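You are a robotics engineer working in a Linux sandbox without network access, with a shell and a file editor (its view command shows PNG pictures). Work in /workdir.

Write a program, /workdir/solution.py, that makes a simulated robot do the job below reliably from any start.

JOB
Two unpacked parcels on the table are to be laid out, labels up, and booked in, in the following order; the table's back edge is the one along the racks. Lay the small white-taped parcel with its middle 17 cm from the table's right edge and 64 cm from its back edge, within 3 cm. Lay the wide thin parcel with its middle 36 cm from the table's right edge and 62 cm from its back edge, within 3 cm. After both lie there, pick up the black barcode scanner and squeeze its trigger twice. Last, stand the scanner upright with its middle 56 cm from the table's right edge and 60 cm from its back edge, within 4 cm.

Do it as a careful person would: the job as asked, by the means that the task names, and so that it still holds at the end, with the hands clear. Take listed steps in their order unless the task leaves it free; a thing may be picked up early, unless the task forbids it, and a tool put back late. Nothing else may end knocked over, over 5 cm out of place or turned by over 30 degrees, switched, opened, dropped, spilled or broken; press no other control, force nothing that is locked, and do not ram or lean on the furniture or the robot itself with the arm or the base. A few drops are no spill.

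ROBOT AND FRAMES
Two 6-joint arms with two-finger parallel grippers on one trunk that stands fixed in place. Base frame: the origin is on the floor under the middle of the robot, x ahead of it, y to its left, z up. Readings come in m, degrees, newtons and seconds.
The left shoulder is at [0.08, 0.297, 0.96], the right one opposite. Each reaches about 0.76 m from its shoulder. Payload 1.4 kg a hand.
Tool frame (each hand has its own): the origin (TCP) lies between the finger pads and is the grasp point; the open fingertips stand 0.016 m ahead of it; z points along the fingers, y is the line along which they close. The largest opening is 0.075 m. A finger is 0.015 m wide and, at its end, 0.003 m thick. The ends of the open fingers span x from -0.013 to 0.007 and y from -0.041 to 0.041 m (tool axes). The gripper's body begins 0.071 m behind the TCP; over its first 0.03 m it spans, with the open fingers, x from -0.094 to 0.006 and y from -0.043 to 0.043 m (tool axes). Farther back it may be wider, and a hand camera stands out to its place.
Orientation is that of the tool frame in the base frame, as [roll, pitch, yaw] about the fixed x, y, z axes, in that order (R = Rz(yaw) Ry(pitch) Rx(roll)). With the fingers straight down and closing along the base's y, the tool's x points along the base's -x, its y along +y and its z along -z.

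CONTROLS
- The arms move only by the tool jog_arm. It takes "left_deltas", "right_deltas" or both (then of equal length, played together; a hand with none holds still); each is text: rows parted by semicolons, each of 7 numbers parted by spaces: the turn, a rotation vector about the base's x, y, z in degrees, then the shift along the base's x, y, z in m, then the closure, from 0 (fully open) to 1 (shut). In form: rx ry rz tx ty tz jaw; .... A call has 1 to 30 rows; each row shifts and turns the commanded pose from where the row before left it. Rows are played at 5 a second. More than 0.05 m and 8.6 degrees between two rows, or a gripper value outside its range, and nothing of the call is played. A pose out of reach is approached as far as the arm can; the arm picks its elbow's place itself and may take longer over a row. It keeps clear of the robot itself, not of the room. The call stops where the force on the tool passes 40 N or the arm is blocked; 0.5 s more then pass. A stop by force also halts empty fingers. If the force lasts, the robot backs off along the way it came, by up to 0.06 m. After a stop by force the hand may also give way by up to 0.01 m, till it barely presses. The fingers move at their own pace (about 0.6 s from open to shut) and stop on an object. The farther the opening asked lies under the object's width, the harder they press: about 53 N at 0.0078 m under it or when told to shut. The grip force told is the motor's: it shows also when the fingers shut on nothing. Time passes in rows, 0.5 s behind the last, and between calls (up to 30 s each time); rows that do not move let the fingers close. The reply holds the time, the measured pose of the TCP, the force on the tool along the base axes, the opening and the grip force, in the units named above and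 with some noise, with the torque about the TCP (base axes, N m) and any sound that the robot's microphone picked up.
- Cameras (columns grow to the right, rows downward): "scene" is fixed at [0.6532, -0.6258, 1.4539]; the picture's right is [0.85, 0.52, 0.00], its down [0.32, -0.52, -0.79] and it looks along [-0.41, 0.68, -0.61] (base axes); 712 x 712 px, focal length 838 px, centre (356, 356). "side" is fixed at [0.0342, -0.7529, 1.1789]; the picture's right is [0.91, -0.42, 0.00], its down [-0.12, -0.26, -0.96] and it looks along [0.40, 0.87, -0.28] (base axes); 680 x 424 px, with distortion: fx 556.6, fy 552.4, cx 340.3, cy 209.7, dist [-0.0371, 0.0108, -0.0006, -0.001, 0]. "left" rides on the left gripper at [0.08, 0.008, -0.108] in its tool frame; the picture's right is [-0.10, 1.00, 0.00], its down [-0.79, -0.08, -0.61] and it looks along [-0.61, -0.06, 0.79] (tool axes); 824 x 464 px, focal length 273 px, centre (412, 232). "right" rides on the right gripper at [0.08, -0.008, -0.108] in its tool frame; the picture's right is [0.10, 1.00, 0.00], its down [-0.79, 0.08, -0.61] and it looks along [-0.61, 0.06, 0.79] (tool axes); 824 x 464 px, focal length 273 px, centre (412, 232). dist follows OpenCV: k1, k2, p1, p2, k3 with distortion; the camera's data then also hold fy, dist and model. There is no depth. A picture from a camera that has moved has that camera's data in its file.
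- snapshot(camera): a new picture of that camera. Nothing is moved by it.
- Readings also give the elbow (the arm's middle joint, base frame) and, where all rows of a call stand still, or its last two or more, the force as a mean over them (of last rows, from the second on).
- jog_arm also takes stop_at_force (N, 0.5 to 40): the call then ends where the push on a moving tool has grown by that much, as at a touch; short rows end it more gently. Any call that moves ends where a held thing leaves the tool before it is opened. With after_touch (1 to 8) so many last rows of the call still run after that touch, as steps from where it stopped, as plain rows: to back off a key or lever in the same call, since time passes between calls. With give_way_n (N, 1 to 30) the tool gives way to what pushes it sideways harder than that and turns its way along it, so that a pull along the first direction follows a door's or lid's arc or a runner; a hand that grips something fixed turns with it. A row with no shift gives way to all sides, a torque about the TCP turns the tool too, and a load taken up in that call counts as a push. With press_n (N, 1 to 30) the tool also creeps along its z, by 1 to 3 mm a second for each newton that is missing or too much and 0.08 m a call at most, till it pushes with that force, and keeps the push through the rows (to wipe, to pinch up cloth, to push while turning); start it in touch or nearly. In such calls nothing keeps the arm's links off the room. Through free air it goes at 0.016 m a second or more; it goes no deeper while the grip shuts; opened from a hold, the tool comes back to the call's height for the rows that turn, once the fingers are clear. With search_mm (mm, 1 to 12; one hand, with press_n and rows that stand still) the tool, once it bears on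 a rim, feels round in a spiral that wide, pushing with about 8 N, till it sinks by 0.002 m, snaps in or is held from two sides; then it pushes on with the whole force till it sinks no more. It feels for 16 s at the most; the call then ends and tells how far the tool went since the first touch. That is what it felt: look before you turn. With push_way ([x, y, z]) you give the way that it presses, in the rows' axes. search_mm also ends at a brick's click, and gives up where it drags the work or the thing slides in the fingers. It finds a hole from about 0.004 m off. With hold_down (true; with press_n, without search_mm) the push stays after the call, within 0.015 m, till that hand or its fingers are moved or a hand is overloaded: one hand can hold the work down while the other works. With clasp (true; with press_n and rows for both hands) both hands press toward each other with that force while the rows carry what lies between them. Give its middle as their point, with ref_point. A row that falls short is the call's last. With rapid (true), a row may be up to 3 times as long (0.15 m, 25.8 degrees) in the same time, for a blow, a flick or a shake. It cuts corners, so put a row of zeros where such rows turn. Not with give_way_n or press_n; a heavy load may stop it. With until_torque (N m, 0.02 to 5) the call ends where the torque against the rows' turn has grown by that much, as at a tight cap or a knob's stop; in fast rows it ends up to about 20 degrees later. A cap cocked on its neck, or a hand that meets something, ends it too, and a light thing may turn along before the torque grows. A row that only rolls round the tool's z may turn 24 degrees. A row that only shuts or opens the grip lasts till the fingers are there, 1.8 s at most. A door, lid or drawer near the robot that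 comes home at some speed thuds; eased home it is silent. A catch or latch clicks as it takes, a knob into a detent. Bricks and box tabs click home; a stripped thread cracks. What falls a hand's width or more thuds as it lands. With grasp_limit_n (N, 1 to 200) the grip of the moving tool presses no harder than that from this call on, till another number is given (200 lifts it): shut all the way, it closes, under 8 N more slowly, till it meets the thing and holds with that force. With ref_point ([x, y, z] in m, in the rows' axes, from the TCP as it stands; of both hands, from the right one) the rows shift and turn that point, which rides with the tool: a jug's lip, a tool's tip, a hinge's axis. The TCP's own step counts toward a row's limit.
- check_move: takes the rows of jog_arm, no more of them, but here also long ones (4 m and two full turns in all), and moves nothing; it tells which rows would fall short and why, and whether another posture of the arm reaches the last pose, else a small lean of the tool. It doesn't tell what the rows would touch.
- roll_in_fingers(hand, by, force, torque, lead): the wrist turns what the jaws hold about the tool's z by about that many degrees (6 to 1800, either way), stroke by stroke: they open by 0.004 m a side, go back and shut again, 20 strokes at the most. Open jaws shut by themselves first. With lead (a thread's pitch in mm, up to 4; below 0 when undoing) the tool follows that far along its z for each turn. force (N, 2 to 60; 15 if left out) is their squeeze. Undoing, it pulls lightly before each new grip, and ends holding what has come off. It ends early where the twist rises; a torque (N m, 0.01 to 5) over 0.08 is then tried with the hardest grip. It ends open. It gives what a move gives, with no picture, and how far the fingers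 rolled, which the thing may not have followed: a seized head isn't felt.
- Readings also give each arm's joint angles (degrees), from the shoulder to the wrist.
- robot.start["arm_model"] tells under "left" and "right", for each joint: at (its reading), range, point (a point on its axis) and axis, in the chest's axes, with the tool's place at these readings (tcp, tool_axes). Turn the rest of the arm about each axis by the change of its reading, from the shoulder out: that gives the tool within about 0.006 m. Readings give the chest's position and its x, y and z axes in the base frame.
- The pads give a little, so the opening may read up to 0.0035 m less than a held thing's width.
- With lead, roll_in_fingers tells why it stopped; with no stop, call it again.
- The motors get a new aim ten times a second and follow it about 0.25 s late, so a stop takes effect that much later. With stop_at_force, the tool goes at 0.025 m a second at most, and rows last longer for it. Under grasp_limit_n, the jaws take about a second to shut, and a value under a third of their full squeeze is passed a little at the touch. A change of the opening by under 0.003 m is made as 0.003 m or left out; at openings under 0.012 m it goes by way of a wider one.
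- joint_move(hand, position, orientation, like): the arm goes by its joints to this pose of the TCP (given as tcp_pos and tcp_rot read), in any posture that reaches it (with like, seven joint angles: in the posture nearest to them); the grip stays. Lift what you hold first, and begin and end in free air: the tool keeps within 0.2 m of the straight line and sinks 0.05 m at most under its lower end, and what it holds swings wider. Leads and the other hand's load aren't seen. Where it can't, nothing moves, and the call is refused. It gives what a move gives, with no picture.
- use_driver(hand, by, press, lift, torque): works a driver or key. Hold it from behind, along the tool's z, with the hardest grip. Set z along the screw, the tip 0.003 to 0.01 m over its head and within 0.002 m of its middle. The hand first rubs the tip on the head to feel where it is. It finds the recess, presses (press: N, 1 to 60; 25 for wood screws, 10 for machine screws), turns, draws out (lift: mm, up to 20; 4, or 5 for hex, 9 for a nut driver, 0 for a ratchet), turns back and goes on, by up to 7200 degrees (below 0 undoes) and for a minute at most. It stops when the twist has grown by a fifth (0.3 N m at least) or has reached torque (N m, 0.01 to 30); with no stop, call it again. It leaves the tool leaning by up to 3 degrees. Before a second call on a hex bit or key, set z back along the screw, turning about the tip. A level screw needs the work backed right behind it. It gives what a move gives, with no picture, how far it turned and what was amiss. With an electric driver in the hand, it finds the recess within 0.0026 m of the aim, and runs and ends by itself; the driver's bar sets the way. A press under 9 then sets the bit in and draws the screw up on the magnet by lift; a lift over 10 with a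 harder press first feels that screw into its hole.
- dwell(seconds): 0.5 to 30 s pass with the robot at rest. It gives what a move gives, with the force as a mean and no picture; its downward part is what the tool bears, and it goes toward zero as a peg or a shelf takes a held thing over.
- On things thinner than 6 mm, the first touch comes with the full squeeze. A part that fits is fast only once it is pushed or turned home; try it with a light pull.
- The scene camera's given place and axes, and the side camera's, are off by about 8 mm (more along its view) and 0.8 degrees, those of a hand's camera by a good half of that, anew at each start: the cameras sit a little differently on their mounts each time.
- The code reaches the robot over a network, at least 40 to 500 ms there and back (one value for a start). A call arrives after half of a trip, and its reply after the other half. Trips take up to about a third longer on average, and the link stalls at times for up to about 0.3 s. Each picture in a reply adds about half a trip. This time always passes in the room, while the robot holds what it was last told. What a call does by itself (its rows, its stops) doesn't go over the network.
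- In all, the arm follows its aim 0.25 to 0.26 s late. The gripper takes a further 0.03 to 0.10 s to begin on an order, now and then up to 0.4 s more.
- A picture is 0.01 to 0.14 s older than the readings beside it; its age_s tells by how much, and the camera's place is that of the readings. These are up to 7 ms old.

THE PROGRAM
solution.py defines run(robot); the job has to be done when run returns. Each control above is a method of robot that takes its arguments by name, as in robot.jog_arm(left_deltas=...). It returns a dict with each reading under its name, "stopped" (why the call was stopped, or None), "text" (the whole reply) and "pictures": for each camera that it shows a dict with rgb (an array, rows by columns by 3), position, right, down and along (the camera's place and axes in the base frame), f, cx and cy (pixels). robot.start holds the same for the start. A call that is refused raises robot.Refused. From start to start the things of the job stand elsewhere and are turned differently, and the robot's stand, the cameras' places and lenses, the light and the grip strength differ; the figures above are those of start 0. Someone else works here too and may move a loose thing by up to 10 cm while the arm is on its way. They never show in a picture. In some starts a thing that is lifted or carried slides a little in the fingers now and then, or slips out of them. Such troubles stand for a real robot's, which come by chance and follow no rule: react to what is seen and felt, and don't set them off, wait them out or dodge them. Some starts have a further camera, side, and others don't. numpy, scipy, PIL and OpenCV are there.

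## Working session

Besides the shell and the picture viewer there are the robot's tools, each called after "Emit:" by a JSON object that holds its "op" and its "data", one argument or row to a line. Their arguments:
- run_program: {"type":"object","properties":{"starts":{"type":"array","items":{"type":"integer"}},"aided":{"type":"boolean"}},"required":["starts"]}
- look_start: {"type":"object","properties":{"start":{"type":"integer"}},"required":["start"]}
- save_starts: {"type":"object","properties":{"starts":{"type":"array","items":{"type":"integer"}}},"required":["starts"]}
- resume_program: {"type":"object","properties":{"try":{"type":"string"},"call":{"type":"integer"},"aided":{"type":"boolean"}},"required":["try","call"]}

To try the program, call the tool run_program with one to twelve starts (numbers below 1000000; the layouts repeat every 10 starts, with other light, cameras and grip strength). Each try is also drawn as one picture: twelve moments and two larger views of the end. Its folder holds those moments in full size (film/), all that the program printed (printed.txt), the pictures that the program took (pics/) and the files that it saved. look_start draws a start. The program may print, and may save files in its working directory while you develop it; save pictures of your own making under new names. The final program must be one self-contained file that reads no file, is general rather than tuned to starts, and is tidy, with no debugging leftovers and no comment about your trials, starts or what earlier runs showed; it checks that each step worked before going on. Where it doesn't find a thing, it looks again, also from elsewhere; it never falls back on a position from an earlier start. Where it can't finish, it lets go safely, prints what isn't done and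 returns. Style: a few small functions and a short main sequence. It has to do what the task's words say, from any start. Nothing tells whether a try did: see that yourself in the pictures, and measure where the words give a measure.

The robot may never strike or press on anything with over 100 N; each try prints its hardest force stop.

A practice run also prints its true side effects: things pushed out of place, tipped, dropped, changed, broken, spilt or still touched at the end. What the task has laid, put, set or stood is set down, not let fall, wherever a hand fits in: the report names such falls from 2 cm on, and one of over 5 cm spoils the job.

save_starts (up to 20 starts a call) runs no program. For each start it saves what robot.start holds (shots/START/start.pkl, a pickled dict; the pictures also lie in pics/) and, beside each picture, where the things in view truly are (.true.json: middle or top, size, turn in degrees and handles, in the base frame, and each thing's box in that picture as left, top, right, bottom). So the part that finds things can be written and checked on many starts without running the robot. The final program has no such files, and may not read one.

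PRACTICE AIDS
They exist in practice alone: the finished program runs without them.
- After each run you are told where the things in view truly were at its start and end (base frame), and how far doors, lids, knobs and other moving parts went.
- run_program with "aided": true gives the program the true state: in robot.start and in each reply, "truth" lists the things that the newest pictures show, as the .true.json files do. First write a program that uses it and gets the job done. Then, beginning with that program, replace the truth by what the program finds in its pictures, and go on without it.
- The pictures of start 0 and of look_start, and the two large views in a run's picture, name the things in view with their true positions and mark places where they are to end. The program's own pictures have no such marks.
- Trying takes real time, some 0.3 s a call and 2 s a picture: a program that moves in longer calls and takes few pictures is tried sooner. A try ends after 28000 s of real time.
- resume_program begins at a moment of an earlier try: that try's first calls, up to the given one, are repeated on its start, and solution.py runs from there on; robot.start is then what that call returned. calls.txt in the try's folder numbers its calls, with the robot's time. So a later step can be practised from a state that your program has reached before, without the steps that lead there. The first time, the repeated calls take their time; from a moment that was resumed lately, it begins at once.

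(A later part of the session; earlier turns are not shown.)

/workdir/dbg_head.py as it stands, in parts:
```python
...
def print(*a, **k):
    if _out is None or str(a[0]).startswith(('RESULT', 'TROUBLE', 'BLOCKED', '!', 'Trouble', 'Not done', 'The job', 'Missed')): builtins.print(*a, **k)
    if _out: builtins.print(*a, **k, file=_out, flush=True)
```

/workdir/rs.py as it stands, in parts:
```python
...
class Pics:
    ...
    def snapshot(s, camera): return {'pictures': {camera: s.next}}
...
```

```bash
cd /workdir; cat src/d_vision.py src/e_bench.py
```

```text
# ---------------------------------------------------------------- seeing

WORK_AREA = np.array([(x, y, TABLE_HEIGHT) for x in np.arange(0.38, 0.62, 0.01) for y in np.arange(-0.34, 0.5, 0.01)])
ROUGH, FINE = (0.02, 0.014, 0.009, 0.006), (0.012, 0.009, 0.006, 0.004, 0.003)  # how far edges are sought, in turn


def camera_pose(picture):
    axes = np.c_[picture["right"], picture["down"], picture["along"]]
    return frame(picture["position"], turn(turn_vector(axes)))


class Pinhole:
    def __init__(self, pose, focal, size, centre):
        self.pose, self.focal, self.size, self.centre = pose, focal, np.array(size), np.array(centre)

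    @property
    def matrix(self):
        return np.c_[[self.focal, 0, 0], [0, self.focal, 0], [*self.centre, 1]] @ self.pose[:3, :3].T

    def pixels(self, local):
        return self.centre + self.focal * local[..., :2] / np.maximum(local[..., 2:], 0.005)

    def cover(self, parts, pose=np.eye(4), rim=0):
        """The pixels that convex parts take up, with a rim."""
        mask, relative = np.zeros(self.size[::-1], np.uint8), inverse(self.pose) @ pose
        for part in parts:
            local = apply(relative, part)
            if (local[:, 2] > 0.02).sum() > 2:
                hull = cv2.convexHull(np.int32(self.pixels(local[local[:, 2] > 0.02]).round()))
                cv2.fillConvexPoly(mask, hull, 1)
        return cv2.dilate(mask, np.ones((2 * rim + 1, 2 * rim + 1), np.uint8)) > 0

    def toward(self, point, radius, grain):
        """A camera in the same place that looks straight at a point, with pixels of a given size there."""
        ray, half = point - self.pose[:3, 3], int(radius / grain)
        axes = Rotation.align_vectors([ray], [UP])[0].as_matrix()
        return Pinhole(frame(self.pose[:3, 3], axes), length(ray) / grain, [2 * half + 1] * 2, [half] * 2)


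class FixedCamera:
    """The scene camera; like an arm, it is a carrier with a pose that can be corrected."""

    def __init__(self, picture):
        self.side, self.pose, self.mount = "scene", camera_pose(picture), np.eye(4)


class View(Pinhole):
    """A picture, what carries its camera, and where the arms hide the scene."""

    def __init__(self, picture, carrier, arms=()):
        self.carrier, self.focal = carrier, picture["f"]
        self.centre = np.array([picture["cx"], picture["cy"]]) - 0.5
        self.logs = np.log(cv2.GaussianBlur(np.float32(picture["rgb"]), (0, 0), 0.8) + 10)
        self.size = np.array(self.logs.shape[1::-1])
        self.arms = self.cover([filled(part) for arm in arms for part in arm.parts(arm.q, arm.opening)], rim=4)
        self.shade = {colour: self.standout(colour) for colour in COLOURS}

    @property
    def pose(self):
        return self.carrier.pose @ self.carrier.mount

    def sample(self, image, pixels):
        return map_coordinates(image, np.moveaxis(pixels, -1, 0)[::-1], order=1, cval=np.nan)

    def at(self, image, points):
        return self.sample(image, self.pixels(apply(inverse(self.pose), points)))

    def standout(self, colour):
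        """How much more each pixel has of a colour than the table's cloth; not a number where the arms are."""
        shade = np.where(self.arms, np.nan, self.logs @ np.float32(colour))
        return shade - np.nanpercentile(np.r_[self.at(shade, WORK_AREA), np.nanmedian(shade)], 40)

    def mask(self, thing, hiding):
        """Two layers: where the picture has the thing's colour, and where nothing known is in the way."""
        share = np.clip((self.shade[thing.colour] - 0.45) / 0.4, 0, 1)
        for other in hiding:
            if other is not thing:
                share[self.cover(other.parts, other.pose)] = np.nan
        return np.float32(np.dstack([np.nan_to_num(share), np.isfinite(share)]))

    def match(self, mask, thing, poses, shifts, grain):
        """For each pose and shift: how much of the silhouette and of a rim round it is coloured, and is in sight."""
        middle, sums = apply(poses[0], thing.middle), np.zeros((len(poses), 4, len(shifts)))
        if apply(inverse(self.pose), middle)[2] < 0.3 * length(middle - self.pose[:3, 3]):
            return sums
        radius = 1.1 * thing.radius + 0.015
        wide, close = self.toward(middle, radius + length(shifts[0]), grain), self.toward(middle, radius, grain)
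        warped = cv2.warpPerspective(mask, wide.matrix @ inverse(self.matrix), wide.size)
        layers = cv2.split(cv2.GaussianBlur(warped, (0, 0), 0.7))
        corners = wide.pixels(apply(inverse(wide.pose), middle + shifts)) - close.centre
        bare = layers[0].sum() * grain ** 2 < 0.0005
        for k, pose in enumerate(poses[:1] if bare else poses):
            inside = close.cover(thing.parts, pose) & ~close.cover(thing.labels_facing(pose, self.pose[:3, 3]), pose)
            rim = close.cover(thing.parts, pose, rim=round(0.013 / grain)) & ~inside
            sums[k:] = [self.sample(cv2.matchTemplate(layer, np.float32(area / area.sum()), cv2.TM_CCORR), corners)
                        for area in (inside, rim) for layer in layers]
        return np.nan_to_num(sums)

    def align(self, seen, true):
        """Turn the camera on the spot so that what it saw at the one point lies at the other."""
        eye = self.pose[:3, 3]
        spin = Rotation.align_vectors([true - eye], [seen - eye])[0].as_rotvec()
        self.carrier.pose = moved(self.pose, 0, spin) @ inverse(self.carrier.mount)

    def cloth_edge(self, lines, inward):
        """For each line: how clearly the table's top ends there."""
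        gaps = np.array([0.004, 0.01, 0.02])[:, None, None, None] * inward
        inner, outer = self.at(self.shade[CLOTH], lines + gaps), self.at(self.shade[CLOTH], lines - gaps)
        bluish = self.at(self.shade[BLUISH], lines + gaps)
        on_top = np.clip(bluish / 0.5 + 1.3, 0, 1) * np.clip(inner / 0.4 + 1.5, 0, 1)
        return np.nan_to_num(on_top * np.clip((inner - outer) / 0.4, -1, 1)).mean((0, 2))

    def outline(self, thing):
        """Points on the outlines of a thing's parts (camera frame), outward normals and part numbers."""
        points, normals, numbers = [np.zeros((0, 3))], [np.zeros((0, 2))], []
        for number, part in enumerate(thing.parts):
            local = apply(inverse(self.pose) @ thing.pose, part)
            local = local[local[:, 2] > 0.02]
            if len(local) < 3:
                continue
            hull = local[cv2.convexHull(np.float32(self.pixels(local)), returnPoints=False)[:, 0]]
            edges = np.roll(hull, -1, 0) - hull
            across = (np.roll(self.pixels(hull), -1, 0) - self.pixels(hull))[:, ::-1] * [1, -1]
            ends = np.cumsum(np.linalg.norm(edges, axis=1))
            along = np.arange(0, ends[-1], thing.spacing)
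            k = np.searchsorted(ends, along, side="right")
            points.append(hull[k] + edges[k] * (1 - (ends[k] - along) / np.linalg.norm(edges[k], axis=1))[:, None])
            normals.append(across[k] / (np.linalg.norm(across[k], axis=1, keepdims=True) + 1e-9))
            numbers += [number] * len(k)
        return np.concatenate(points), np.concatenate(normals), np.array(numbers)

    def edges(self, thing, hiding, reach):
        """Look across the free stretches of the thing's outline for its edges.

        Gives the outline's points, the directions looked in, how far off each edge is (m),
        how exactly that can be told (m) and how clear the edge is (0 to 1).
        """
        points, normals, numbers = self.outline(thing)
        pixels, shade = self.pixels(points), self.shade[thing.colour]
        labels = self.cover(thing.labels_facing(thing.pose, self.pose[:3, 3]), thing.pose, 1)
        keep = np.isfinite(self.sample(shade, pixels)) & (self.sample(np.float32(labels), pixels) < 0.5)
        for other in hiding:
            for number, part in enumerate(other.parts):
                covered = self.sample(np.float32(self.cover([part], other.pose, 2)), pixels) > 0
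                keep &= ~covered | ((numbers == number) & (other is thing))
        points, normals, pixels, depth = points[keep], normals[keep], pixels[keep], points[keep, 2]
        offsets = (reach * self.focal * (1 / depth + 0.7) + 1)[:, None] * np.linspace(-1, 1, 33)
        inside, outside = (self.sample(shade, pixels[:, None] + (offsets + side)[..., None] * normals[:, None])
                           for side in (-1.5, 1.5))
        drop = np.nan_to_num(inside - outside)
        best = np.argmax(drop * (1 - 0.5 * np.linspace(-1, 1, 33) ** 2), axis=1)[:, None]
        peak = np.take_along_axis(drop, best, 1)
        near = np.abs(offsets - np.take_along_axis(offsets, best, 1)) < 2.5
        weights = np.maximum(drop - 0.6 * peak, 0) * near + 1e-9
        miss = (weights * offsets).sum(1) / weights.sum(1) * depth / self.focal
        pull = np.c_[normals, -(normals * points[:, :2]).sum(1) / depth]
        return (apply(self.pose, points), pull @ self.pose[:3, :3].T, miss,
                np.hypot(0.0006, 0.7 * depth / self.focal), np.clip(3 * peak[:, 0] - 0.3, 0, 1))


def locate(views, thing, spots, turns, reach, hiding, grain=0.004):
    """Match the thing's silhouette, turned by each of the angles, within reach of each of the poses.

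    Gives the best score (1 is perfect) and that pose.
    """
    steps = np.arange(-reach, reach + grain / 2, grain)
    shifts, best = np.array([(x, y, 0) for x in steps for y in steps]), (0, spots[0])
    masks = [view.mask(thing, hiding) for view in views]
    for spot in spots:
        middle = spot @ frame(thing.middle)
        poses = [moved(middle, 0, UP * np.radians(angle)) @ frame(-thing.middle) for angle in turns]
        sums = sum(view.match(mask, thing, poses, shifts, grain) for view, mask in zip(views, masks))
        scores = sums[:, 0] / (sums[:, 1] + 0.2) - sums[:, 2] / (sums[:, 3] + 0.1)
        k, j = np.unravel_index(scores.argmax(), scores.shape)
        if scores[k, j] > best[0]:
            best = scores[k, j], moved(poses[k], shifts[j])
    return best


def search(views, thing, spots, hiding):
    """Locate a thing round the spots in any turn, first roughly and then finely."""
    _, rough = locate(views, thing, spots, range(0, 180 if thing.labels else 360, 15), 0.049, hiding, 0.007)
    turns = range(-12, 13, 4) if thing.labels else range(0, 360, 6)
    return locate(views, thing, [rough], turns, 0.018, hiding, 0.003)


def locate_table(views):
    """Find the table's front and right edges; gives the weaker one's score and the table's pose."""
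    best = -np.inf, 0, None
    for angle in np.radians(range(-6, 7, 2)):
        ahead, left, _ = turn(UP * angle).T
        places, scores = [], []
        for inward, along, offsets, span in ((ahead, left, np.arange(0.15, 0.5, 0.004), np.linspace(-0.3, 0.6, 50)),
                                             (left, ahead, np.arange(-0.7, -0.2, 0.004), np.linspace(0.4, 0.8, 25))):
            lines = offsets[:, None, None] * inward + span[:, None] * along + TABLE_HEIGHT * UP
            found = sum(view.cloth_edge(lines, inward) for view in views)
            places.append(offsets[found.argmax()])
            scores.append(found.max())
        if sum(scores) > best[0]:
            corner = frame(axes=turn(UP * angle)) @ frame([*places, TABLE_HEIGHT])
            best = sum(scores), min(scores), corner @ frame(TABLE_HALF)
    return best[1:]


def leeway(shift, degrees, level=False):
    """How far a body may be from its assumed pose; a level one stays flat on the table."""
    return np.repeat([shift, np.radians(degrees)], 3) * ([1, 1, 0, 0, 0, 1] if level else 1)


def fit(views, things, hiding, free, reaches=FINE):
    """Move the free bodies, things and cameras alike, until the things' outlines lie on the pictures' edges.

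    Gives for each thing the share of its visible outline that found an edge.
    """
    scale, total = np.concatenate(list(free.values())), np.zeros(6 * len(free))
    for reach in reaches:
        found = [(view, thing, *view.edges(thing, hiding, reach)) for view in views for thing in things]
        slopes = np.concatenate([
            np.hstack([((thing in (body, getattr(body, "held", None))) - (body is view.carrier))
                       * np.c_[pull, np.cross(points - body.pose[:3, 3], pull)] for body in free])
            for view, thing, points, pull, *_ in found]) * scale
        miss, spread, clear = (np.concatenate([each[k] for each in found]) for k in (4, 5, 6))
        step = np.zeros(len(total))
        for width in (0.7, 0.4, 0.25, 0.15):
            weights = 0.2 * clear / spread ** 2 / (1 + ((miss - slopes @ step) / (spread + width * reach)) ** 2) ** 2
            weighted = slopes.T * weights
            step = np.linalg.solve(weighted @ slopes + np.eye(len(total)), weighted @ miss - total)
        total += step
        for body, change in zip(free, (step * scale).reshape(-1, 2, 3)):
            body.pose = moved(body.pose, *change)
    hits = clear * (np.abs(miss - slopes @ step) < 2 * spread)
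    owners = np.concatenate([np.full(len(each[4]), things.index(each[1])) for each in found])
    return {thing: hits[owners == k].sum() / ((owners == k).sum() + 10) for k, thing in enumerate(things)}


# ---------------------------------------------------------------- the bench: what stands where, and how to get there

SPOTS = [frame([x, y, TABLE_HEIGHT]) for x in np.arange(0.33, 0.7, 0.09) for y in np.arange(-0.36, 0.6, 0.09)]
FOUND, SURE = 0.35, 0.5  # scores of a matched silhouette


class Bench:
    """What is known of the robot and the things on the table, kept up to date by looking."""

    def __init__(self, robot):
        self.robot, self.camera = robot, FixedCamera(robot.start["pictures"]["scene"])
        self.arms = self.left, self.right = Arm(robot, "left"), Arm(robot, "right")
        self.left.other, self.right.other, self.busy = self.right, self.left, self.right
        self.table, self.scanner, self.squeezes = make_table(), make_scanner(), 0
        self.sack = Thing("mail sack", None, [box([-0.04, -0.25, 0], [0.4, 0.35, 0.3])])
        self.parcels = self.wide, self.small = (
            make_parcel("wide thin parcel", [0.195, 0.1254, 0.0414], [0.11, 0.07]),
            make_parcel("small white-taped parcel", [0.145, 0.0804, 0.0514], [0.1, 0.066], white_tape=0.048))

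    @property
    def things(self):
        return [thing for thing in (self.wide, self.small, self.scanner) if thing.pose is not None]

    def view(self, carrier, masked=True):
        picture = self.robot.snapshot(camera=carrier.side)["pictures"][carrier.side]
        return View(picture, carrier, self.arms if masked else ())

    def calibrate(self, arm):
        """Find out how the hand's camera really sits from where it sees the fingertips."""
        tips = Thing("fingertips", BLACK, both_sides(FINGERTIP, arm.opening), spacing=0.001)
        view, tips.pose = self.view(arm, masked=False), arm.pose
        if fit([view], [tips], [], {tips: leeway(0.004, 0.5)}, (0.009, 0.007, 0.005, 0.003, 0.002))[tips] > 0.4:
            arm.mount = inverse(tips.pose) @ view.pose

    def line_up(self, views):
        """Take the wide parcel from the picture that shows it best, and turn the cameras until all agree on it."""
        wide = self.wide
        _, wide.pose = max((search([view], wide, SPOTS, ()) for view in views), key=lambda found: found[0])
        for view in views:
            score, pose = locate([view], wide, [wide.pose], (-6, 0, 6), 0.12, (), 0.005)
            if score > FOUND:
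                view.align(apply(pose, wide.middle), wide.place)
        free = {self.camera: leeway(0.008, 1.2), **dict.fromkeys(self.arms, leeway(0.008, 3)),
                wide: leeway(0.05, 10, level=True)}
        fit(views, [wide], [wide], free, (0.015, 0.012, 0.009, 0.006))
        return free

    def survey(self):
        """Find everything afresh, and with it how far each camera is off; from other places if need be."""
        for tilt, apart in ((10, 0.25), (16, 0.3), (22, 0.2)):
            for arm in self.arms:
                self.park(arm)
            views = [self.view(self.camera)]
            for arm in self.arms:
                self.travel(arm, tool_pose([0.3 + 0.003 * tilt, apart * arm.sign, 1.02], -tilt * arm.sign, tilt))
            views += [self.view(arm) for arm in self.arms]
            known = {body: body.pose for body in (self.camera, *self.arms, self.table, self.scanner, *self.parcels)}
            if self.recognise(views):
                for arm in self.arms:
                    arm.learn()
                return
            for body, pose in known.items():
                body.pose = pose
        raise Trouble("the table, the parcels and the scanner are not all to be seen")

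    def recognise(self, views):
        """Find parcels, table and scanner in the pictures; gives whether all of them fit well.

        The scanner may have fallen over, and a thing that the hands' cameras show may be hidden from the other.
        """
        free = self.line_up(views)
        _, self.small.pose = search(views, self.small, SPOTS, [self.wide])
        free[self.small] = free[self.wide]
        fit(views, self.parcels, self.parcels, free, (0.02, 0.015, 0.012, 0.009, 0.006, 0.004))
        edges, self.table.pose = locate_table(views)
        _, self.scanner.pose = search(views, self.scanner, SPOTS, self.parcels)
        free.update(dict.fromkeys([self.table, self.scanner], leeway(0.03, 5, level=True)))
        shares = fit(views, [self.table, *self.things], self.things, free)
        worst = min(self.things, key=shares.get)
        for some in (views, views[1:]):
            if shares[worst] < 0.6:
                starts = [search(some, worst, [spot @ rest for spot in SPOTS], self.things)[1] for rest in worst.rests]
                shares[worst] = self.best_fit(some, worst, starts, free[worst])
        return edges > 0.6 and min(shares.values()) > 0.6

    def best_fit(self, views, thing, starts, freedom):
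        """Fit a thing's outline from each of these poses and keep the best; gives its share of edges found."""
        found = []
        for start in starts:
            thing.pose = start
            found.append((fit(views, [thing], self.things, {thing: freedom})[thing], thing.pose))
        share, thing.pose = max(found, key=lambda each: each[0])
        return share

    def refine(self, views, things, reaches=FINE):
        hands = {view.carrier: leeway(0.006, 1.5) for view in views if view.carrier in self.arms}
        free = {thing: leeway(0.002, 3) if thing is self.left.held else leeway(0.02, 10, level=True)
                for thing in things}
        return fit(views, [self.table, *things], self.things, {**free, **hands}, reaches)

    def trace(self, views, thing, expected):
        """Match a thing near its pose, or else round where it was expected; gives whether it was found."""
        if thing is self.left.held:
            hand, slides = self.left.pose, itertools.product(np.arange(0, 0.05, 0.012), (0, -0.15, 0.15, -0.3, 0.3))
            starts = [hand @ frame(axes=turn(swing * LEFT)) @ inverse(hand) @ moved(expected, -drop * UP)
                      for drop, swing in slides]
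            return self.best_fit(views, thing, starts, leeway(0.006, 5)) > 0.5
        score, thing.pose = locate(views, thing, [thing.pose], range(-10, 11, 5), 0.028, self.things)
        if score < SURE:
            spots = [moved(expected, [x, y, 0]) for x in (-0.09, 0, 0.09) for y in (-0.09, 0, 0.09)]
            farther = search(views, thing, spots, self.things)
            if farther[0] > max(FOUND, score) + 0.08:
                score, thing.pose = farther
        if score <= FOUND:
            thing.pose = expected
        return score > FOUND

    def look(self, *arms):
        """Bring the poses of the things and of these hands up to date; gives the things that were seen."""
        views = [self.view(carrier) for carrier in (self.camera, *arms)]
        expected = {thing: thing.pose for thing in self.things}
        first = self.refine(views, self.things, ROUGH)
        found = [thing for thing in self.things if first[thing] > 0.7 or self.trace(views, thing, expected[thing])]
        shares = self.refine(views, found)
        seen = [thing for thing in found if shares[thing] > max(0.5, first[thing] - 0.1)]
        for thing in expected.keys() - seen:
            thing.pose = expected[thing]
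        for arm in arms:
            arm.learn()
        return seen

    def confirm(self, thing, arms):
        """Whether the hands' cameras show a thing at its place, as the scene camera's view may be blocked."""
        return self.refine([self.view(arm) for arm in arms], [thing], ROUGH + FINE)[thing] > 0.6

    def sight(self, thing, arm):
        """Whether the thing shows from where the hand is; if not, it is looked for with the arms out of the way."""
        arms = [each for each in self.arms if each is arm or each.held]
        if thing in self.look(*arms) or self.confirm(thing, arms):
            return True
        if self.left.held:
            raise Trouble("the scanner is not to be seen in the hand")
        self.park(arm)
        if thing not in self.look():
            self.survey()
        return False

    def approach(self, arm, thing, hold, distances):
        """Close in on a pose in the thing's frame, looking before each step; gives whether the thing stayed put."""
        for distance in distances:
            before = thing.pose
            if not self.sight(thing, arm):
                return False
            shift, spin = between(before, thing.pose)
            if length(shift) > 0.02 or length(spin) > 0.3 or arm.margin(thing.pose @ hold) < 0:
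                arm.move(backed(arm.pose, 0.03), within=0.01)
                return False
            arm.move(backed(thing.pose @ hold, distance), 0.012, 0.002)
        return True

    def room(self, arm, q, ignore=()):
        """How far the arm at these joint angles keeps from the table, all that stands on it and the other arm."""
        points, other = arm.points(q), arm.other
        gaps = [thing.distance(points) for thing in self.things if thing not in (*ignore, arm.held)]
        if self.table.pose is not None:
            self.sack.pose = self.table.pose
            gaps.append(self.sack.distance(points))
        if not other.parked and other not in ignore:
            gaps.append(KDTree(other.points(other.q)).query(points, distance_upper_bound=0.1)[0].min())
        return min([points[:, 2].min() - TABLE_HEIGHT, *gaps])

    def choose(self, choices, ignore=(), least=0.01):
        """Pick among (merit, [(arm, pose), ...]), minding joint margins and free room; gives its first pair."""
        rated = [(merit, min(arm.margin(pose) for arm, pose in stages), stages) for merit, stages in choices]
        best = -np.inf, (None, None)
        for merit, margin, stages in sorted(rated, key=lambda choice: -choice[0] - min(choice[1], 10)):
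            merit += min(margin, 10)
            if margin > 3 and merit > best[0]:
                room = min(self.room(arm, arm.solve(pose)[0], [*ignore, *self.arms]) for arm, pose in stages)
                merit -= 600 * max(0.035 - room, 0)
                best = (merit, stages[0]) if room > least and merit > best[0] else best
        return best[1]

    def spot(self, from_right, from_back):
        return apply(self.table.pose, [TABLE_HALF[0] - from_back, from_right - ROUNDED_EDGE - TABLE_HALF[1], 0])

    def travel(self, arm, goal):
        """Go to a pose by the joints, raising or folding the arm as far as the things on the way ask for."""
        end, margin = arm.solve(goal)
        if margin < 0:
            raise Trouble(f"the {arm.side} arm cannot reach far enough")
        needed = min(0.04, *(self.room(arm, q) - 0.004 for q in (arm.q, end)))
        for lift, fold in itertools.product(np.radians(range(0, 51, 10)), (0, 0.6, 1)):
            share = eased((np.abs(end - arm.q) @ [0.5, 0.5, 0.4, 0.3, 0.3, 0.15] + lift) / 0.06 + 1)[:, None]
            path = arm.q + share * (end - arm.q) - lift * np.sqrt(4 * share * (1 - share)) * [0, 1, -fold, 0, 0, 0]
            path = np.clip(path, *LIMITS)
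            if all(self.room(arm, q) > needed for q in path):
                arm.follow(path)
                arm.move(goal, within=0.005)
                return
        raise Trouble(f"the {arm.side} arm finds no free way")

    def park(self, arm):
        self.travel(arm, tool_pose([0.17, 0.55 * arm.sign, 1.02], 66 * arm.sign, 10))

    def take(self, arm, opening=None):
        """Make this the working arm, with the other one out of the way."""
        if not arm.other.parked:
            self.park(arm.other)
        if opening is not None and abs(arm.opening - opening) > 0.003:
            arm.grip(opening)
        self.busy = arm
```

```bash
cd /workdir; cat src/f_slide.py src/h_main.py; cat x8.py; echo ------; cat x9.py; echo -----; cat dbg_head.py
```

```text
# ---------------------------------------------------------------- sliding things

TIP = np.array([0.001, 0, 0.016])
FRICTION = 0.55  # of things on the table


def next_leg(bench, thing, goal):
    """The shift that starts the thing on the shortest way of two straight legs that rubs against nothing."""
    start, body = thing.place * [1, 1, 0], apply(thing.pose, thing.points)
    way = goal * [1, 1, 0] - start

    def gap(shift):
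        return min(other.distance(body + shift) for other in bench.things if other is not thing)

    def free(first, last):
        return all(gap(first + share * (last - first)) > needed for share in np.linspace(0, 1, 9))

    needed, steps = min(0.02, gap(0) - 0.002, gap(way) - 0.002), np.arange(-0.24, 0.25, 0.02)
    if gap(way) < 0:
        raise Trouble(f"something stands where the {thing.name} is to go")
    corners = [way] + [np.array([x, y, 0]) for x in steps for y in steps if np.hypot(x, y) > 0.015]
    for corner in sorted(corners, key=lambda corner: length(corner) + 1.01 * length(way - corner)):
        x, y, _ = apply(inverse(bench.table.pose), start + corner) + TABLE_HALF
        if 0.07 < x < 0.33 and y > 0.1 and free(0, corner) and free(corner, way):
            return corner
    raise Trouble(f"there is no free way for the {thing.name}")


def bearing_points(parcel, way):
    """Points on the parcel's top, from behind its middle to as far ahead as is safe against tipping it over."""
    half = parcel.parts[0].max(0)
    foremost = half - FRICTION * half[2] - 0.028
    return apply(parcel.pose, half[2] * UP + way @ parcel.pose[:3, :3] * np.linspace([-0.022] * 3, foremost, 3))


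def strokes(bench, arms, points, shift, tilts, rolls):
    """The ways in which shut fingertips might bear on one of the points, best the first, and draw it along."""
    for arm, point, tilt, roll, aside in itertools.product(arms, points, tilts, rolls, (0, -20, 20, -40, 40)):
        pose = tool_pose(point, np.degrees(heading(point + shift / 2 - arm.base)) + aside, tilt, roll) @ frame(-TIP)
        cost = 0.25 * tilt + 0.05 * abs(aside) + 0.03 * abs(roll) + 50 * length(point - points[0])
        stages = pose, moved(pose, shift), hover(pose), hover(moved(pose, shift))
        yield 3 * (arm is bench.busy) - cost, [(arm, each) for each in stages]


def hover(pose):
    return backed(moved(pose, 0.03 * UP), 0.05)


def draw(arm, pose, shift, push):
    """Press down at a pose, move along the table with the friction allowed for, ease off and lift."""
    touch = arm.line(moved(pose, -0.004 * UP), 0.004)
    slopes, way = arm.slopes(arm.q)[:3], shift / length(shift)
    give = length(slopes @ ((0.65 * way - UP) @ slopes / STIFFNESS))
    push = min(push, 0.082 / give)  # an arm that lags farther behind its aim counts as blocked
    down, along = -push * UP, FRICTION * (push + 1.5) * way
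    shares = np.r_[np.zeros(len(touch)), 0.04, 0.1, 0.2, 0.35, 0.5, 0.7, 0.85, 1]
    if arm.follow(touch + touch[-1:] * 8, shares[:, None] * down):
        path = arm.line(moved(arm.pose, shift), 0.02)
        if arm.follow([arm.q] * 3 + path, [down + along * min(k / 3, 1) for k in range(1, len(path) + 4)]):
            arm.follow([arm.q] * 8, [share * down + share ** 2 * along for share in np.linspace(1, 0, 9)[1:]])
    arm.move(moved(arm.pose, 0.025 * UP), within=0.01)


def slide(bench, parcel, goal):
    """Slide a parcel to the goal stroke by stroke, looking before and after each."""
    slack = 0.005
    for _ in range(12):
        if length((goal - parcel.place)[:2]) < 0.013:
            return
        before, leg = parcel.place, next_leg(bench, parcel, goal)
        way = leg / length(leg)
        shift = way * min(1.03 * length(leg) + slack, 0.16)
        choices = strokes(bench, bench.arms, bearing_points(parcel, way), shift, (22, 30, 38), (0, -45, 45, -90, 90))
        arm, pose = bench.choose(choices, ignore=[parcel])
        if arm is None:
            raise Trouble(f"no hand can get at the {parcel.name}")
        hold = inverse(parcel.pose) @ pose
        bench.take(arm, opening=0)
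        bench.travel(arm, hover(pose))
        if bench.approach(arm, parcel, hold, [0.018, 0.01]):
            draw(arm, parcel.pose @ hold, shift, 8)
            arm.move(hover(moved(pose, shift)), within=0.01)
            parcel.pose = moved(parcel.pose, 0.95 * shift)
            bench.sight(parcel, arm)
            slack = slack + 0.008 if length(parcel.place - before) < 0.3 * length(shift) else 0.005
    raise Trouble(f"the {parcel.name} does not come to its place")


# ---------------------------------------------------------------- the job

SMALL_PLACE, WIDE_PLACE, SCANNER_PLACE = (0.17, 0.64), (0.36, 0.62), (0.56, 0.60)
ATTEMPTS = 5


def is_at(bench, thing, place, within=0.018):
    return thing.pose is not None and thing.upright and length((bench.spot(*place) - thing.place)[:2]) < within


def open_steps(bench):
    done = {"lay the small parcel": is_at(bench, bench.small, SMALL_PLACE),
            "lay the wide parcel": is_at(bench, bench.wide, WIDE_PLACE),
            "squeeze the trigger twice": bench.squeezes == 2,
            "stand the scanner on its place": is_at(bench, bench.scanner, SCANNER_PLACE, 0.028)}
    return [step for step in done if not done[step]]


def prepare(bench):
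    for arm in bench.arms:
        arm.move(moved(arm.pose, UP * (1.02 - arm.pose[2, 3])), within=0.01)
        bench.park(arm)
        bench.calibrate(arm)


def work(bench):
    """Do the open steps in their order."""
    parcels = (bench.small, SMALL_PLACE), (bench.wide, WIDE_PLACE)
    for parcel, place in parcels:
        if not is_at(bench, parcel, place):
            slide(bench, parcel, bench.spot(*place))
    if open_steps(bench) and all(is_at(bench, *each) for each in parcels):
        goal = bench.spot(*SCANNER_PLACE)
        pick_up(bench, goal)
        if bench.squeezes < 2:
            squeeze(bench, goal)
        put(bench, goal)


def withdraw(bench):
    """Set down what is held and get the hands away from the things."""
    for arm in (bench.right, bench.left):
        if arm.held:
            attempt(put, bench, bench.spot(*SCANNER_PLACE))
        if arm.held:
            set_down(bench, arm)
        if bench.room(arm, arm.q) < 0.04:
            arm.move(backed(arm.pose, 0.05), within=0.01)
        bench.park(arm)


def attempt(step, bench, *arguments):
    """Run a step; gives whether it went through, and says why if it did not."""
    try:
        step(bench, *arguments)
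    except (Trouble, bench.robot.Refused) as trouble:
        print("Trouble:", trouble)
        return False
    return True


def run(robot):
    bench = Bench(robot)
    attempt(prepare, bench)
    in_view = attempt(Bench.survey, bench)
    for _ in range(ATTEMPTS):
        if in_view and open_steps(bench):
            if not attempt(work, bench):
                attempt(withdraw, bench)
            in_view = attempt(Bench.survey, bench)
    attempt(withdraw, bench)
    missing = open_steps(bench) + ([] if in_view else ["check the result"])
    print("Not done: " + ", ".join(missing) if missing else "The job is done.")

def _wrap(owner, name, after=None, before=None):
    old = owner[name] if isinstance(owner, dict) else getattr(owner, name)
    def new(*a, **k):
        if before: before(*a, **k)
        r = old(*a, **k)
        if after: after(r, *a, **k)
        return r
    new.__name__ = name
    owner.__setitem__(name, new) if isinstance(owner, dict) else setattr(owner, name, new)
_B = []
_G = globals()
_wrap(Bench, '__init__', after=lambda r, b, robot: _B.append(b))
_wrap(Bench, 'recognise', after=lambda r, b, views: print('SURVEY', r, errors(b)))
_wrap(Bench, 'look', after=lambda r, b, *arms: print('   look', [t.name[:5] for t in r], [err6(a) for a in arms], errors(b)))
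_wrap(_G, 'draw', before=lambda arm, pose, shift, push: print('STROKE', arm.side, shift[:2], 'tilt', np.degrees(np.arccos(-pose[2, 2])).round(), np.degrees(arm.q).round(), [t.place[:2] for t in _B[0].things]))
_wrap(_G, 'swing_round', before=lambda b: print('SWING'))
_wrap(_G, 'pick_up', after=lambda r, b, g: print('LIFTED', b.left.opening, np.degrees(b.left.q).round()))
_wrap(_G, 'pinch', after=lambda r, a: print('PINCH', r, _W[-2], np.degrees(a.q).round()))
_wrap(_G, 'set_down', before=lambda b, a: print('DOWN', a.held.pose[:3, 3], a.held.pose[:3, 2]))
_wrap(Arm, 'play', after=lambda r, a, *x, **k: r or print('BLOCKED', a.side, a.robot.last['stopped'], [l for l in a.robot.last['text'].splitlines() if 'reach' in l]))
_wrap(Bench, 'confirm', after=lambda r, b, t, arms: print('! CONFIRM', t.name[:5], r, errors(b)))
_W = []
_wrap(Arm, 'grip', after=lambda r, a, *x, **k: _W.append((a.opening, a.robot.last[a.side + '_grasp_force'])))
_wrap(Bench, 'approach', after=lambda r, b, arm, thing, *a: r or print('! approach broke off', thing.name[:5], b.robot.last['time']))
_run = run
def run(robot):
    robot = Spy(robot)
    try: _run(robot)
    finally: pickle.dump(robot.log, open('log.pkl', 'wb')); print('calls', robot.n, 'time', robot.last['time'])
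------

def _wrap(owner, name, after=None, before=None):
    old = owner[name] if isinstance(owner, dict) else getattr(owner, name)
    def new(*a, **k):
        if before: before(*a, **k)
        r = old(*a, **k)
        if after: after(r, *a, **k)
        return r
    new.__name__ = name
    owner.__setitem__(name, new) if isinstance(owner, dict) else setattr(owner, name, new)
_B = []
_G = globals()
_wrap(Bench, '__init__', after=lambda r, b, robot: _B.append(b))
_wrap(Bench, 'recognise', after=lambda r, b, views: print('SURVEY', r, errors(b)))
_wrap(Bench, 'look', after=lambda r, b, *arms: print('   look', [t.name[:5] for t in r], [err6(a) for a in arms], errors(b)))
_wrap(_G, 'draw', before=lambda arm, pose, shift, push: print('STROKE', arm.side, shift[:2], 'tilt', np.degrees(np.arccos(-pose[2, 2])).round(), np.degrees(arm.q).round(), [t.place[:2] for t in _B[0].things]))
_wrap(_G, 'swing_round', before=lambda b: print('SWING'))
_wrap(_G, 'pick_up', after=lambda r, b, g: print('LIFTED', b.left.opening, np.degrees(b.left.q).round()))
_wrap(_G, 'pinch', after=lambda r, a: print('PINCH', r, _W[-2], np.degrees(a.q).round()))
_wrap(_G, 'set_down', before=lambda b, a: print('DOWN', a.held.pose[:3, 3], a.held.pose[:3, 2]))
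_wrap(Arm, 'play', after=lambda r, a, *x, **k: r or print('BLOCKED', a.side, a.robot.last['stopped'], [l for l in a.robot.last['text'].splitlines() if 'reach' in l]))
_wrap(Bench, 'confirm', after=lambda r, b, t, arms: print('! CONFIRM', t.name[:5], r, errors(b)))
_W = []
_wrap(Arm, 'grip', after=lambda r, a, *x, **k: _W.append((a.opening, a.robot.last[a.side + '_grasp_force'])))
_wrap(Bench, 'approach', after=lambda r, b, arm, thing, *a: r or print('! approach broke off', thing.name[:5], b.robot.last['time']))

_wrap(Bench, 'best_fit', after=lambda r, b, views, t, starts, f: print('  BESTFIT', len(views), t.name[:5], round(r, 2), err3(b)))
_wrap(Bench, 'refine', after=lambda r, b, views, things, *a: b.left.held and print('      held share', round(r.get(b.scanner, -1), 2), err3(b)))
_wrap(_G, 'raise_up', before=lambda b: print('! RAISE rest', [k for k, r in enumerate(b.scanner.rests) if r is b.scanner.rest], b.scanner.place, err3(b)))
_wrap(_G, 'seize', after=lambda r, b, pose, w: print('SEIZE', r, b.left.opening, np.degrees(b.left.q).round(), err3(b)))
def err3(b):
    o = b.robot.T.get('barcode scanner')
    if o is None or b.scanner.pose is None: return ''
    return f"sc err {((b.scanner.place - o['centre']) * 1000).round().astype(int)} tilt {np.degrees(np.arccos(b.scanner.pose[2, 2])):.0f}/{o['tilt']}"
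_done = []
_squeeze = squeeze
def squeeze(b, goal):
    if not _done:
        _done.append(1); arm = b.left; sc = b.scanner
        rng = np.random.default_rng(int(abs(b.camera.pose[0, 3]) * 1e7)); kind = rng.choice(KINDS)
        if kind == 'slide':
            d = rng.uniform(0.008, 0.042); drag = rng.choice([0, 0.02, 0.04]) * rng.choice([-1, 1]); print('! FORCED slide', round(d, 3), drag)
            low = sc.landing @ inverse(sc.pose) @ arm.pose; hold = inverse(arm.pose) @ sc.pose; ahead = sc.pose[:3, 0] * [1, 1, 0]
            arm.move(moved(low, 0.001 * UP), 0.012, 0.004); arm.held = None; arm.grip(OPENING)
            arm.move(moved(low, d * UP), 0.012, 0.003)
            if drag: arm.move(arm.pose @ frame(axes=turn(LEFT * drag * 8)), 0.012, 0.003)
            arm.grip(0, rows=8, grasp_limit_n=200)
            sc.pose = arm.pose @ hold; arm.held = sc
            if drag: arm.move(moved(low, (d + 0.012) * UP), 0.012, 0.005)
            else: arm.move(moved(low, LIFT * UP), 0.012, 0.005)
        else:
            for _ in range(200):
                az = rng.choice([0, 90, -90, 180], p=[.25, .25, .25, .25]) + rng.normal(0, 10)
                level = sc.landing; level = moved(level, np.r_[rng.normal(0, 0.05, 2), 0], UP * rng.normal(0, 0.4)); way = level[:3, :3] @ turn(UP * np.radians(az))[:, 0]
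                pose = moved(level, 0.035 * UP, np.cross(UP, way) * np.radians(32 if abs(np.cos(np.radians(az))) > 0.7 else 22)); hand = pose @ inverse(sc.pose) @ arm.pose
                tip = apply(inverse(b.table.pose), level[:3, 3] + 0.26 * way) + TABLE_HALF; foot = apply(inverse(b.table.pose), level[:3, 3]) + TABLE_HALF
                if arm.margin(hand) > 5 and 0.02 < tip[0] < 0.42 and tip[1] > 0.44 and foot[0] > 0.08 and foot[1] > 0.5: break
            print('! FORCED fall', round(az), way)
            b.travel(arm, hand); arm.held = None; arm.grip(OPENING, rows=8); arm.held = sc; arm.grip(0, rows=6)
    _squeeze(b, goal)
KINDS = ['slide', 'fall', 'fall']
_run = run
def run(robot):
    robot = Spy(robot)
    try: _run(robot)
    finally: pickle.dump(robot.log, open('log.pkl', 'wb')); print('calls', robot.n, 'time', robot.last['time'])
-----


import pickle, time
np.set_printoptions(precision=4, suppress=True, linewidth=200)
NAMES = {'wide': 'thin flat parcel', 'small': 'slim white-taped parcel', 'scanner': 'barcode scanner', 'table': 'sorting table'}
class Spy:
    def __init__(s, robot):
        s._r = robot; s.start = robot.start; s.Refused = robot.Refused; s.T = {}; s.log = []; s.last = robot.start; s.n = 0; s.note(robot.start)
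    def note(s, rep):
        s.T.update({o['name']: o for o in rep.get('truth', [])})
    def __getattr__(s, name):
        def call(**k):
            rep = getattr(s._r, name)(**k); s.note(rep); s.n += 1
            if name == 'snapshot': s.log.append((s.n, k['camera'], rep['pictures'][k['camera']], {a: b for a, b in s.last.items() if a not in ('pictures', 'arm_model')}, dict(s.T)))
            else: s.last = rep
            return rep
        return call
def errors(b):
    T = b.robot.T; out = []
    for k, nm in NAMES.items():
        th = getattr(b, k)
        if nm not in T or th.pose is None: continue
        o = T[nm]; e = (np.degrees(heading(th.pose[:3, 0])) - (o['yaw'] - 90 if k in ('scanner', 'table') else o['yaw']) + 180) % 360 - 180
        if k != 'scanner': e = (e + 90) % 180 - 90
        out.append(f"{k} {((th.place[:2] - o['centre'][:2]) * 1000).round().astype(int)} {e:.1f}")
    return ' | '.join(out)
def err6(a):
    return f"{np.degrees(a.flaws[:6]).round(1)}{(a.flaws[6:] * 1000).round().astype(int)} e{length(a.error[:3, 3]) * 1000:.0f}/{np.degrees(length(turn_vector(a.error[:3, :3]))):.1f}"
def overlay(b, views, name, things=None):
    ims = []
    for v in views:
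        im = np.uint8(np.clip(np.exp(v.logs) - 10, 0, 255))[:, :, ::-1].copy()
        im[cv2.morphologyEx(np.uint8(v.arms), cv2.MORPH_GRADIENT, np.ones((2, 2))) > 0] = (255, 200, 0)
        for th in things or [b.table, *b.things]:
            if th.pose is None: continue
            for u in v.pixels(v.outline(th)[0]):
                if np.abs(u).max() < 2000: cv2.circle(im, tuple(np.int32(u.round())), 1, (0, 0, 255), -1)
        ims.append(cv2.resize(im, None, fx=464 / im.shape[0], fy=464 / im.shape[0], interpolation=cv2.INTER_AREA))
    cv2.imwrite(name, np.hstack(ims))
import builtins
_out = open('full.txt', 'w') if 'Fake' not in globals() else None
def print(*a, **k):
    if _out is None or str(a[0]).startswith(('RESULT', 'TROUBLE', 'BLOCKED', '!', 'Trouble', 'Not done', 'The job', 'Missed')): builtins.print(*a, **k)
    if _out: builtins.print(*a, **k, file=_out, flush=True)
```

```bash
cd /workdir; ls runs | tail -15; ls runs/056_start72; sed -n 105,135p runs/056_start72/calls.txt | cut -c1-260; grep -v "^   look" runs/056_start72/full.txt | head -60 | cut -c1-220
```

```text
051_start7035
052_start7035
053_start7035
054_start7035
055_start7035
056_start70
056_start71
056_start72
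056_start73
056_start74
056_start75
056_start76
056_start77
056_start78
056_start79
calls.txt
film
film.png
full.txt
log.pkl
pics
printed.txt
solution.py
105 191.0 s jog_arm
106 192.5 s jog_arm
107 192.7 s snapshot
108 193.1 s snapshot
109 196.5 s jog_arm
110 203.4 s jog_arm
111 204.3 s jog_arm
112 205.2 s jog_arm
113 205.4 s snapshot
114 205.8 s snapshot
115 208.3 s jog_arm
116 209.4 s jog_arm
117 210.6 s jog_arm
118 211.7 s jog_arm
119 211.9 s snapshot
120 212.2 s snapshot
121 214.8 s jog_arm
122 215.9 s jog_arm
123 216.9 s jog_arm
124 218.4 s jog_arm
125 225.2 s jog_arm
126 226.5 s jog_arm
127 228.2 s jog_arm
128 229.3 s jog_arm
129 230.2 s jog_arm
130 230.4 s snapshot
131 235.4 s jog_arm
132 236.3 s jog_arm
133 237.2 s jog_arm
134 242.0 s jog_arm
135 242.9 s jog_arm
SURVEY True wide [3 4] -0.1 | small [1 3] 0.1 | scanner [3 2] 0.4 | table [2 3] -0.1
! approach broke off small 74.8
STROKE right [ 0.0744 -0.1417] tilt 22.0 [37. 32.  8. 25. -5. 12.] [array([0.5542, 0.1398]), array([ 0.4452, -0.0553]), array([0.6369, 0.3633])]
STROKE right [ 0.0268 -0.0587] tilt 22.0 [17. 34.  6. 25. -3.  5.] [array([0.5535, 0.1396]), array([ 0.5184, -0.1897]), array([0.6369, 0.3632])]
STROKE left [ 0.0078 -0.1598] tilt 30.0 [-17.  37.   4.  15.  -1.   8.] [array([0.5537, 0.1399]), array([ 0.546 , -0.2505]), array([0.6367, 0.3627])]
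STROKE left [-0.0012 -0.0462] tilt 22.0 [-27.  53. -23.  34.  -1. -84.] [array([ 0.5641, -0.0121]), array([ 0.546 , -0.2506]), array([0.6367, 0.3627])]
Trouble: the left hand is held up on its way
Trouble: the left hand is held up on its way
  BESTFIT 3 scann 0.84 sc err [4 3 0] tilt 88/88
SURVEY True wide [3 3] -0.0 | small [1 2] 0.1 | scanner [4 3] 1.2 | table [2 3] -0.2
! RAISE rest [3] [0.5961 0.4562 0.7808] sc err [4 3 0] tilt 88/88
SEIZE True 0.0353 [ 17.  59. -40.  45. -19.  44.] sc err [4 4 2] tilt 88/88
      held share 0.8 sc err [ 4  4 -2] tilt 87/88
      held share 0.8 sc err [ 4  4 -2] tilt 87/88
      held share 0.84 sc err [ 2 -1  2] tilt 1/2
      held share 0.87 sc err [ 1 -1  2] tilt 1/2
DOWN [0.5239 0.297  0.7807] [0.0002 0.0008 1.    ]
      held share 0.81 sc err [ 1 -2  3] tilt 0/1
      held share 0.83 sc err [ 1 -2  3] tilt 0/1
Trouble: the left arm finds no free way
SURVEY True wide [2 3] 0.1 | small [0 2] -0.0 | scanner [1 2] 0.5 | table [1 4] -0.1
SEIZE True 0.0658 [ -3.  21.  -4.  34.  17. -18.] sc err [2 2 0] tilt 0/1
LIFTED 0.0658 [ -3.  21.  -4.  34.  17. -18.]
! FORCED fall -92 [-0.0398 -0.9992  0.    ]
Trouble: the scanner has slipped out of the fingers
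  BESTFIT 3 scann 0.12 sc err [ 466  -14 -173] tilt 88/32
  BESTFIT 2 scann 0.15 sc err [ 461   -9 -169] tilt 103/32
SURVEY False wide [2 2] 0.2 | small [1 1] 0.1 | scanner [461  -9] 95.4 | table [0 5] 0.0
  BESTFIT 3 scann 0.2 sc err [ -11 -680 -167] tilt 88/26
  BESTFIT 2 scann 0.13 sc err [ 165  -67 -163] tilt 103/26
SURVEY False wide [2 1] 0.1 | small [0 0] 0.5 | scanner [165 -67] 88.2 | table [0 0] -0.1
  BESTFIT 3 scann 0.12 sc err [ 319 -609  -96] tilt 0/20
  BESTFIT 2 scann 0.29 sc err [  1 175 -96] tilt 0/20
SURVEY False wide [3 2] 0.2 | small [1 2] 0.4 | scanner [  1 175] -29.7 | table [2 3] -0.0
Trouble: the table, the parcels and the scanner are not all to be seen
Not done: squeeze the trigger twice, stand the scanner on its place, check the result
calls 258 time 602.4
```

```bash
cd /workdir; cat > solution.py <<'E'
def run(robot):
    print(robot.start["text"][:1500])
    for o in robot.start.get("truth", []):
        if 'scanner' in o['name']: print(o)
    for c in ("scene", "left"):
        r = robot.snapshot(camera=c)
    for o in r.get("truth", []):
        if 'scanner' in o['name']: print(o)
E
python3 - <<'E'
import pickle, numpy as np
L = pickle.load(open('/workdir/runs/056_start72/log.pkl','rb'))
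for n,c,p,last,T in L:
    if 100<n<135:
        o=T['barcode scanner']; print(n,c,last['left_tcp_pos'],last['left_tcp_rot'],last['left_joint angles'] if 'left_joint angles' in last else [k for k in last if 'joint' in k], last['left_contact_force'], o['centre'],o['tilt'],o['yaw'])
E
```

```text
107 scene [0.5385, -0.0409, 0.899] [-153.6, 1.5, -122.7] [31.4, 52.0, 0.0, 53.4, 48.2, 90.7, 88.1] [6.2, -4.0, -0.9] [0.634, 0.361, 0.846] 0 -72.0
108 left [0.5385, -0.0409, 0.899] [-153.6, 1.5, -122.7] [31.4, 52.0, 0.0, 53.4, 48.2, 90.7, 88.1] [6.2, -4.0, -0.9] [0.634, 0.361, 0.846] 0 -72.0
113 scene [0.5648, 0.3261, 1.0066] [180.0, 42.5, -162.3] [-0.2, 24.2, 0.0, 76.4, 38.2, 101.7, 13.0] [5.2, 0.2, 2.4] [0.634, 0.361, 0.846] 0 -72.0
114 left [0.5648, 0.3261, 1.0066] [180.0, 42.5, -162.3] [-0.2, 24.2, 0.0, 76.4, 38.2, 101.7, 13.0] [5.2, 0.2, 2.4] [0.634, 0.361, 0.846] 0 -72.0
119 scene [0.5963, 0.3439, 0.9689] [177.9, 44.0, -162.9] [-1.7, 31.0, 0.0, 75.6, 30.8, 102.7, 11.3] [-0.9, -1.2, 8.9] [0.641, 0.365, 0.847] 1 -75.0
120 left [0.5963, 0.3439, 0.9689] [177.9, 44.0, -162.9] [-1.7, 31.0, 0.0, 75.6, 30.8, 102.7, 11.3] [-0.9, -1.2, 8.9] [0.641, 0.365, 0.847] 1 -75.0
130 scene [0.1591, 0.5576, 1.0203] [177.9, 13.8, -116.2] [-67.6, -1.7, 0.0, 96.4, 71.5, 91.2, -3.8] [-1.0, 0.2, -1.6] [0.592, 0.453, 0.781] 88 -31.0
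```

Emit:
{"op": "resume_program", "data": {
  "try": "056_start72",
  "call": 115,
  "aided": true
}}

```text
start 72: the program ran to its end; ended at 209 s after 2 calls; force stops 0; side effects: handset is still touched; picture: runs/057_start72/film.png
truly, at the start (base frame, m): slim white-taped parcel middle [0.485, -0.134, 0.777], turned 0.0 degrees; sorting table middle [0.774, 0.22, 0.375], turned -90.0 degrees; thin flat parcel middle [0.551, 0.136, 0.772], turned 0.0 degrees; barcode scanner middle [0.634, 0.361, 0.846], turned -72.0 degrees; barcode scanner trigger middle [0.602, 0.35, 0.875], turned to -0.0 degrees (shut 0.0, open 12.0)
truly, at the end (base frame, m): slim white-taped parcel middle [0.545, -0.253, 0.777], turned -1.0 degrees; sorting table middle [0.774, 0.22, 0.375], turned -90.0 degrees; thin flat parcel middle [0.56, -0.054, 0.772], turned -1.0 degrees; barcode scanner middle [0.638, 0.363, 0.846], turned -74.0 degrees; barcode scanner trigger middle [0.606, 0.354, 0.875], turned to -0.0 degrees (shut 0.0, open 12.0); woven sack middle [0.886, 0.252, 1.113]
truly, parts that move: barcode scanner trigger turns from 0 (shut) to 12 (open) degrees: -0 at the start, -0 to -0 on the way, -0 at the end
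time: 208.3
left_tcp_pos: [0.5929, 0.3439, 0.971]
left_tcp_rot: [177.6, 43.3, -163.0]
left_contact_force: [-6.5, -1.7, 1.3]
left_wrist_torque: [0.06, 0.06, 0.05]
left_opening: 0.0749
left_grasp_force: 0.2
left_joint angles: [-1.7, 30.8, 0.0, 75.1, 32.3, 102.8, 11.4]
left_elbow: [0.2149, 0.3039, 1.187]
right_tcp_pos: [0.1632, -0.5658, 1.0281]
right_tcp_rot: [-178.5, 14.5, 113.8]
right_contact_force: [0.7, -0.2, -1.4]
right_wrist_torque: [0.0, -0.02, -0.04]
right_opening: 0.0
right_grasp_force: 39.5
right_joint angles: [-67.9, 0.0, 0.0, 92.9, 72.6, 91.1, -1.6]
right_elbow: [0.0678, -0.3181, 1.2239]
left joints allow a turn about the tool's z of: [130.0, -110.0]
chest position: [-0.0001, 0.0, 0.9599]
chest axes: [[1.0, 0.0, 0.0001], [0.0, 1.0, 0.0], [-0.0001, 0.0, 1.0]]
{'name': 'barcode scanner', 'centre': [0.638, 0.363, 0.846], 'size': [0.066, 0.115, 0.193], 'yaw': -74.0, 'tilt': 0, 'foot_top_z': [0.75, 0.943], 'handles': [[0.641, 0.364, 0.825]]}
{'name': 'barcode scanner trigger', 'centre': [0.606, 0.354, 0.875], 'handles': [[0.598, 0.352, 0.87]], 'moves': 'turns', 'axis': [0.27, -0.96, 0.0], 'pivot': [0.611, 0.356, 0.894], 'now': -0.0, 'shut_open': [0.0, 12.0]}
{'name': 'barcode scanner', 'centre': [0.638, 0.363, 0.846], 'size': [0.066, 0.115, 0.193], 'yaw': -74.0, 'tilt': 0, 'foot_top_z': [0.75, 0.943], 'handles': [[0.641, 0.364, 0.825]]}
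{'name': 'barcode scanner trigger', 'centre': [0.606, 0.354, 0.875], 'handles': [[0.598, 0.352, 0.87]], 'moves': 'turns', 'axis': [0.27, -0.96, 0.0], 'pivot': [0.611, 0.356, 0.894], 'now': -0.0, 'shut_open': [0.0, 12.0]}
```

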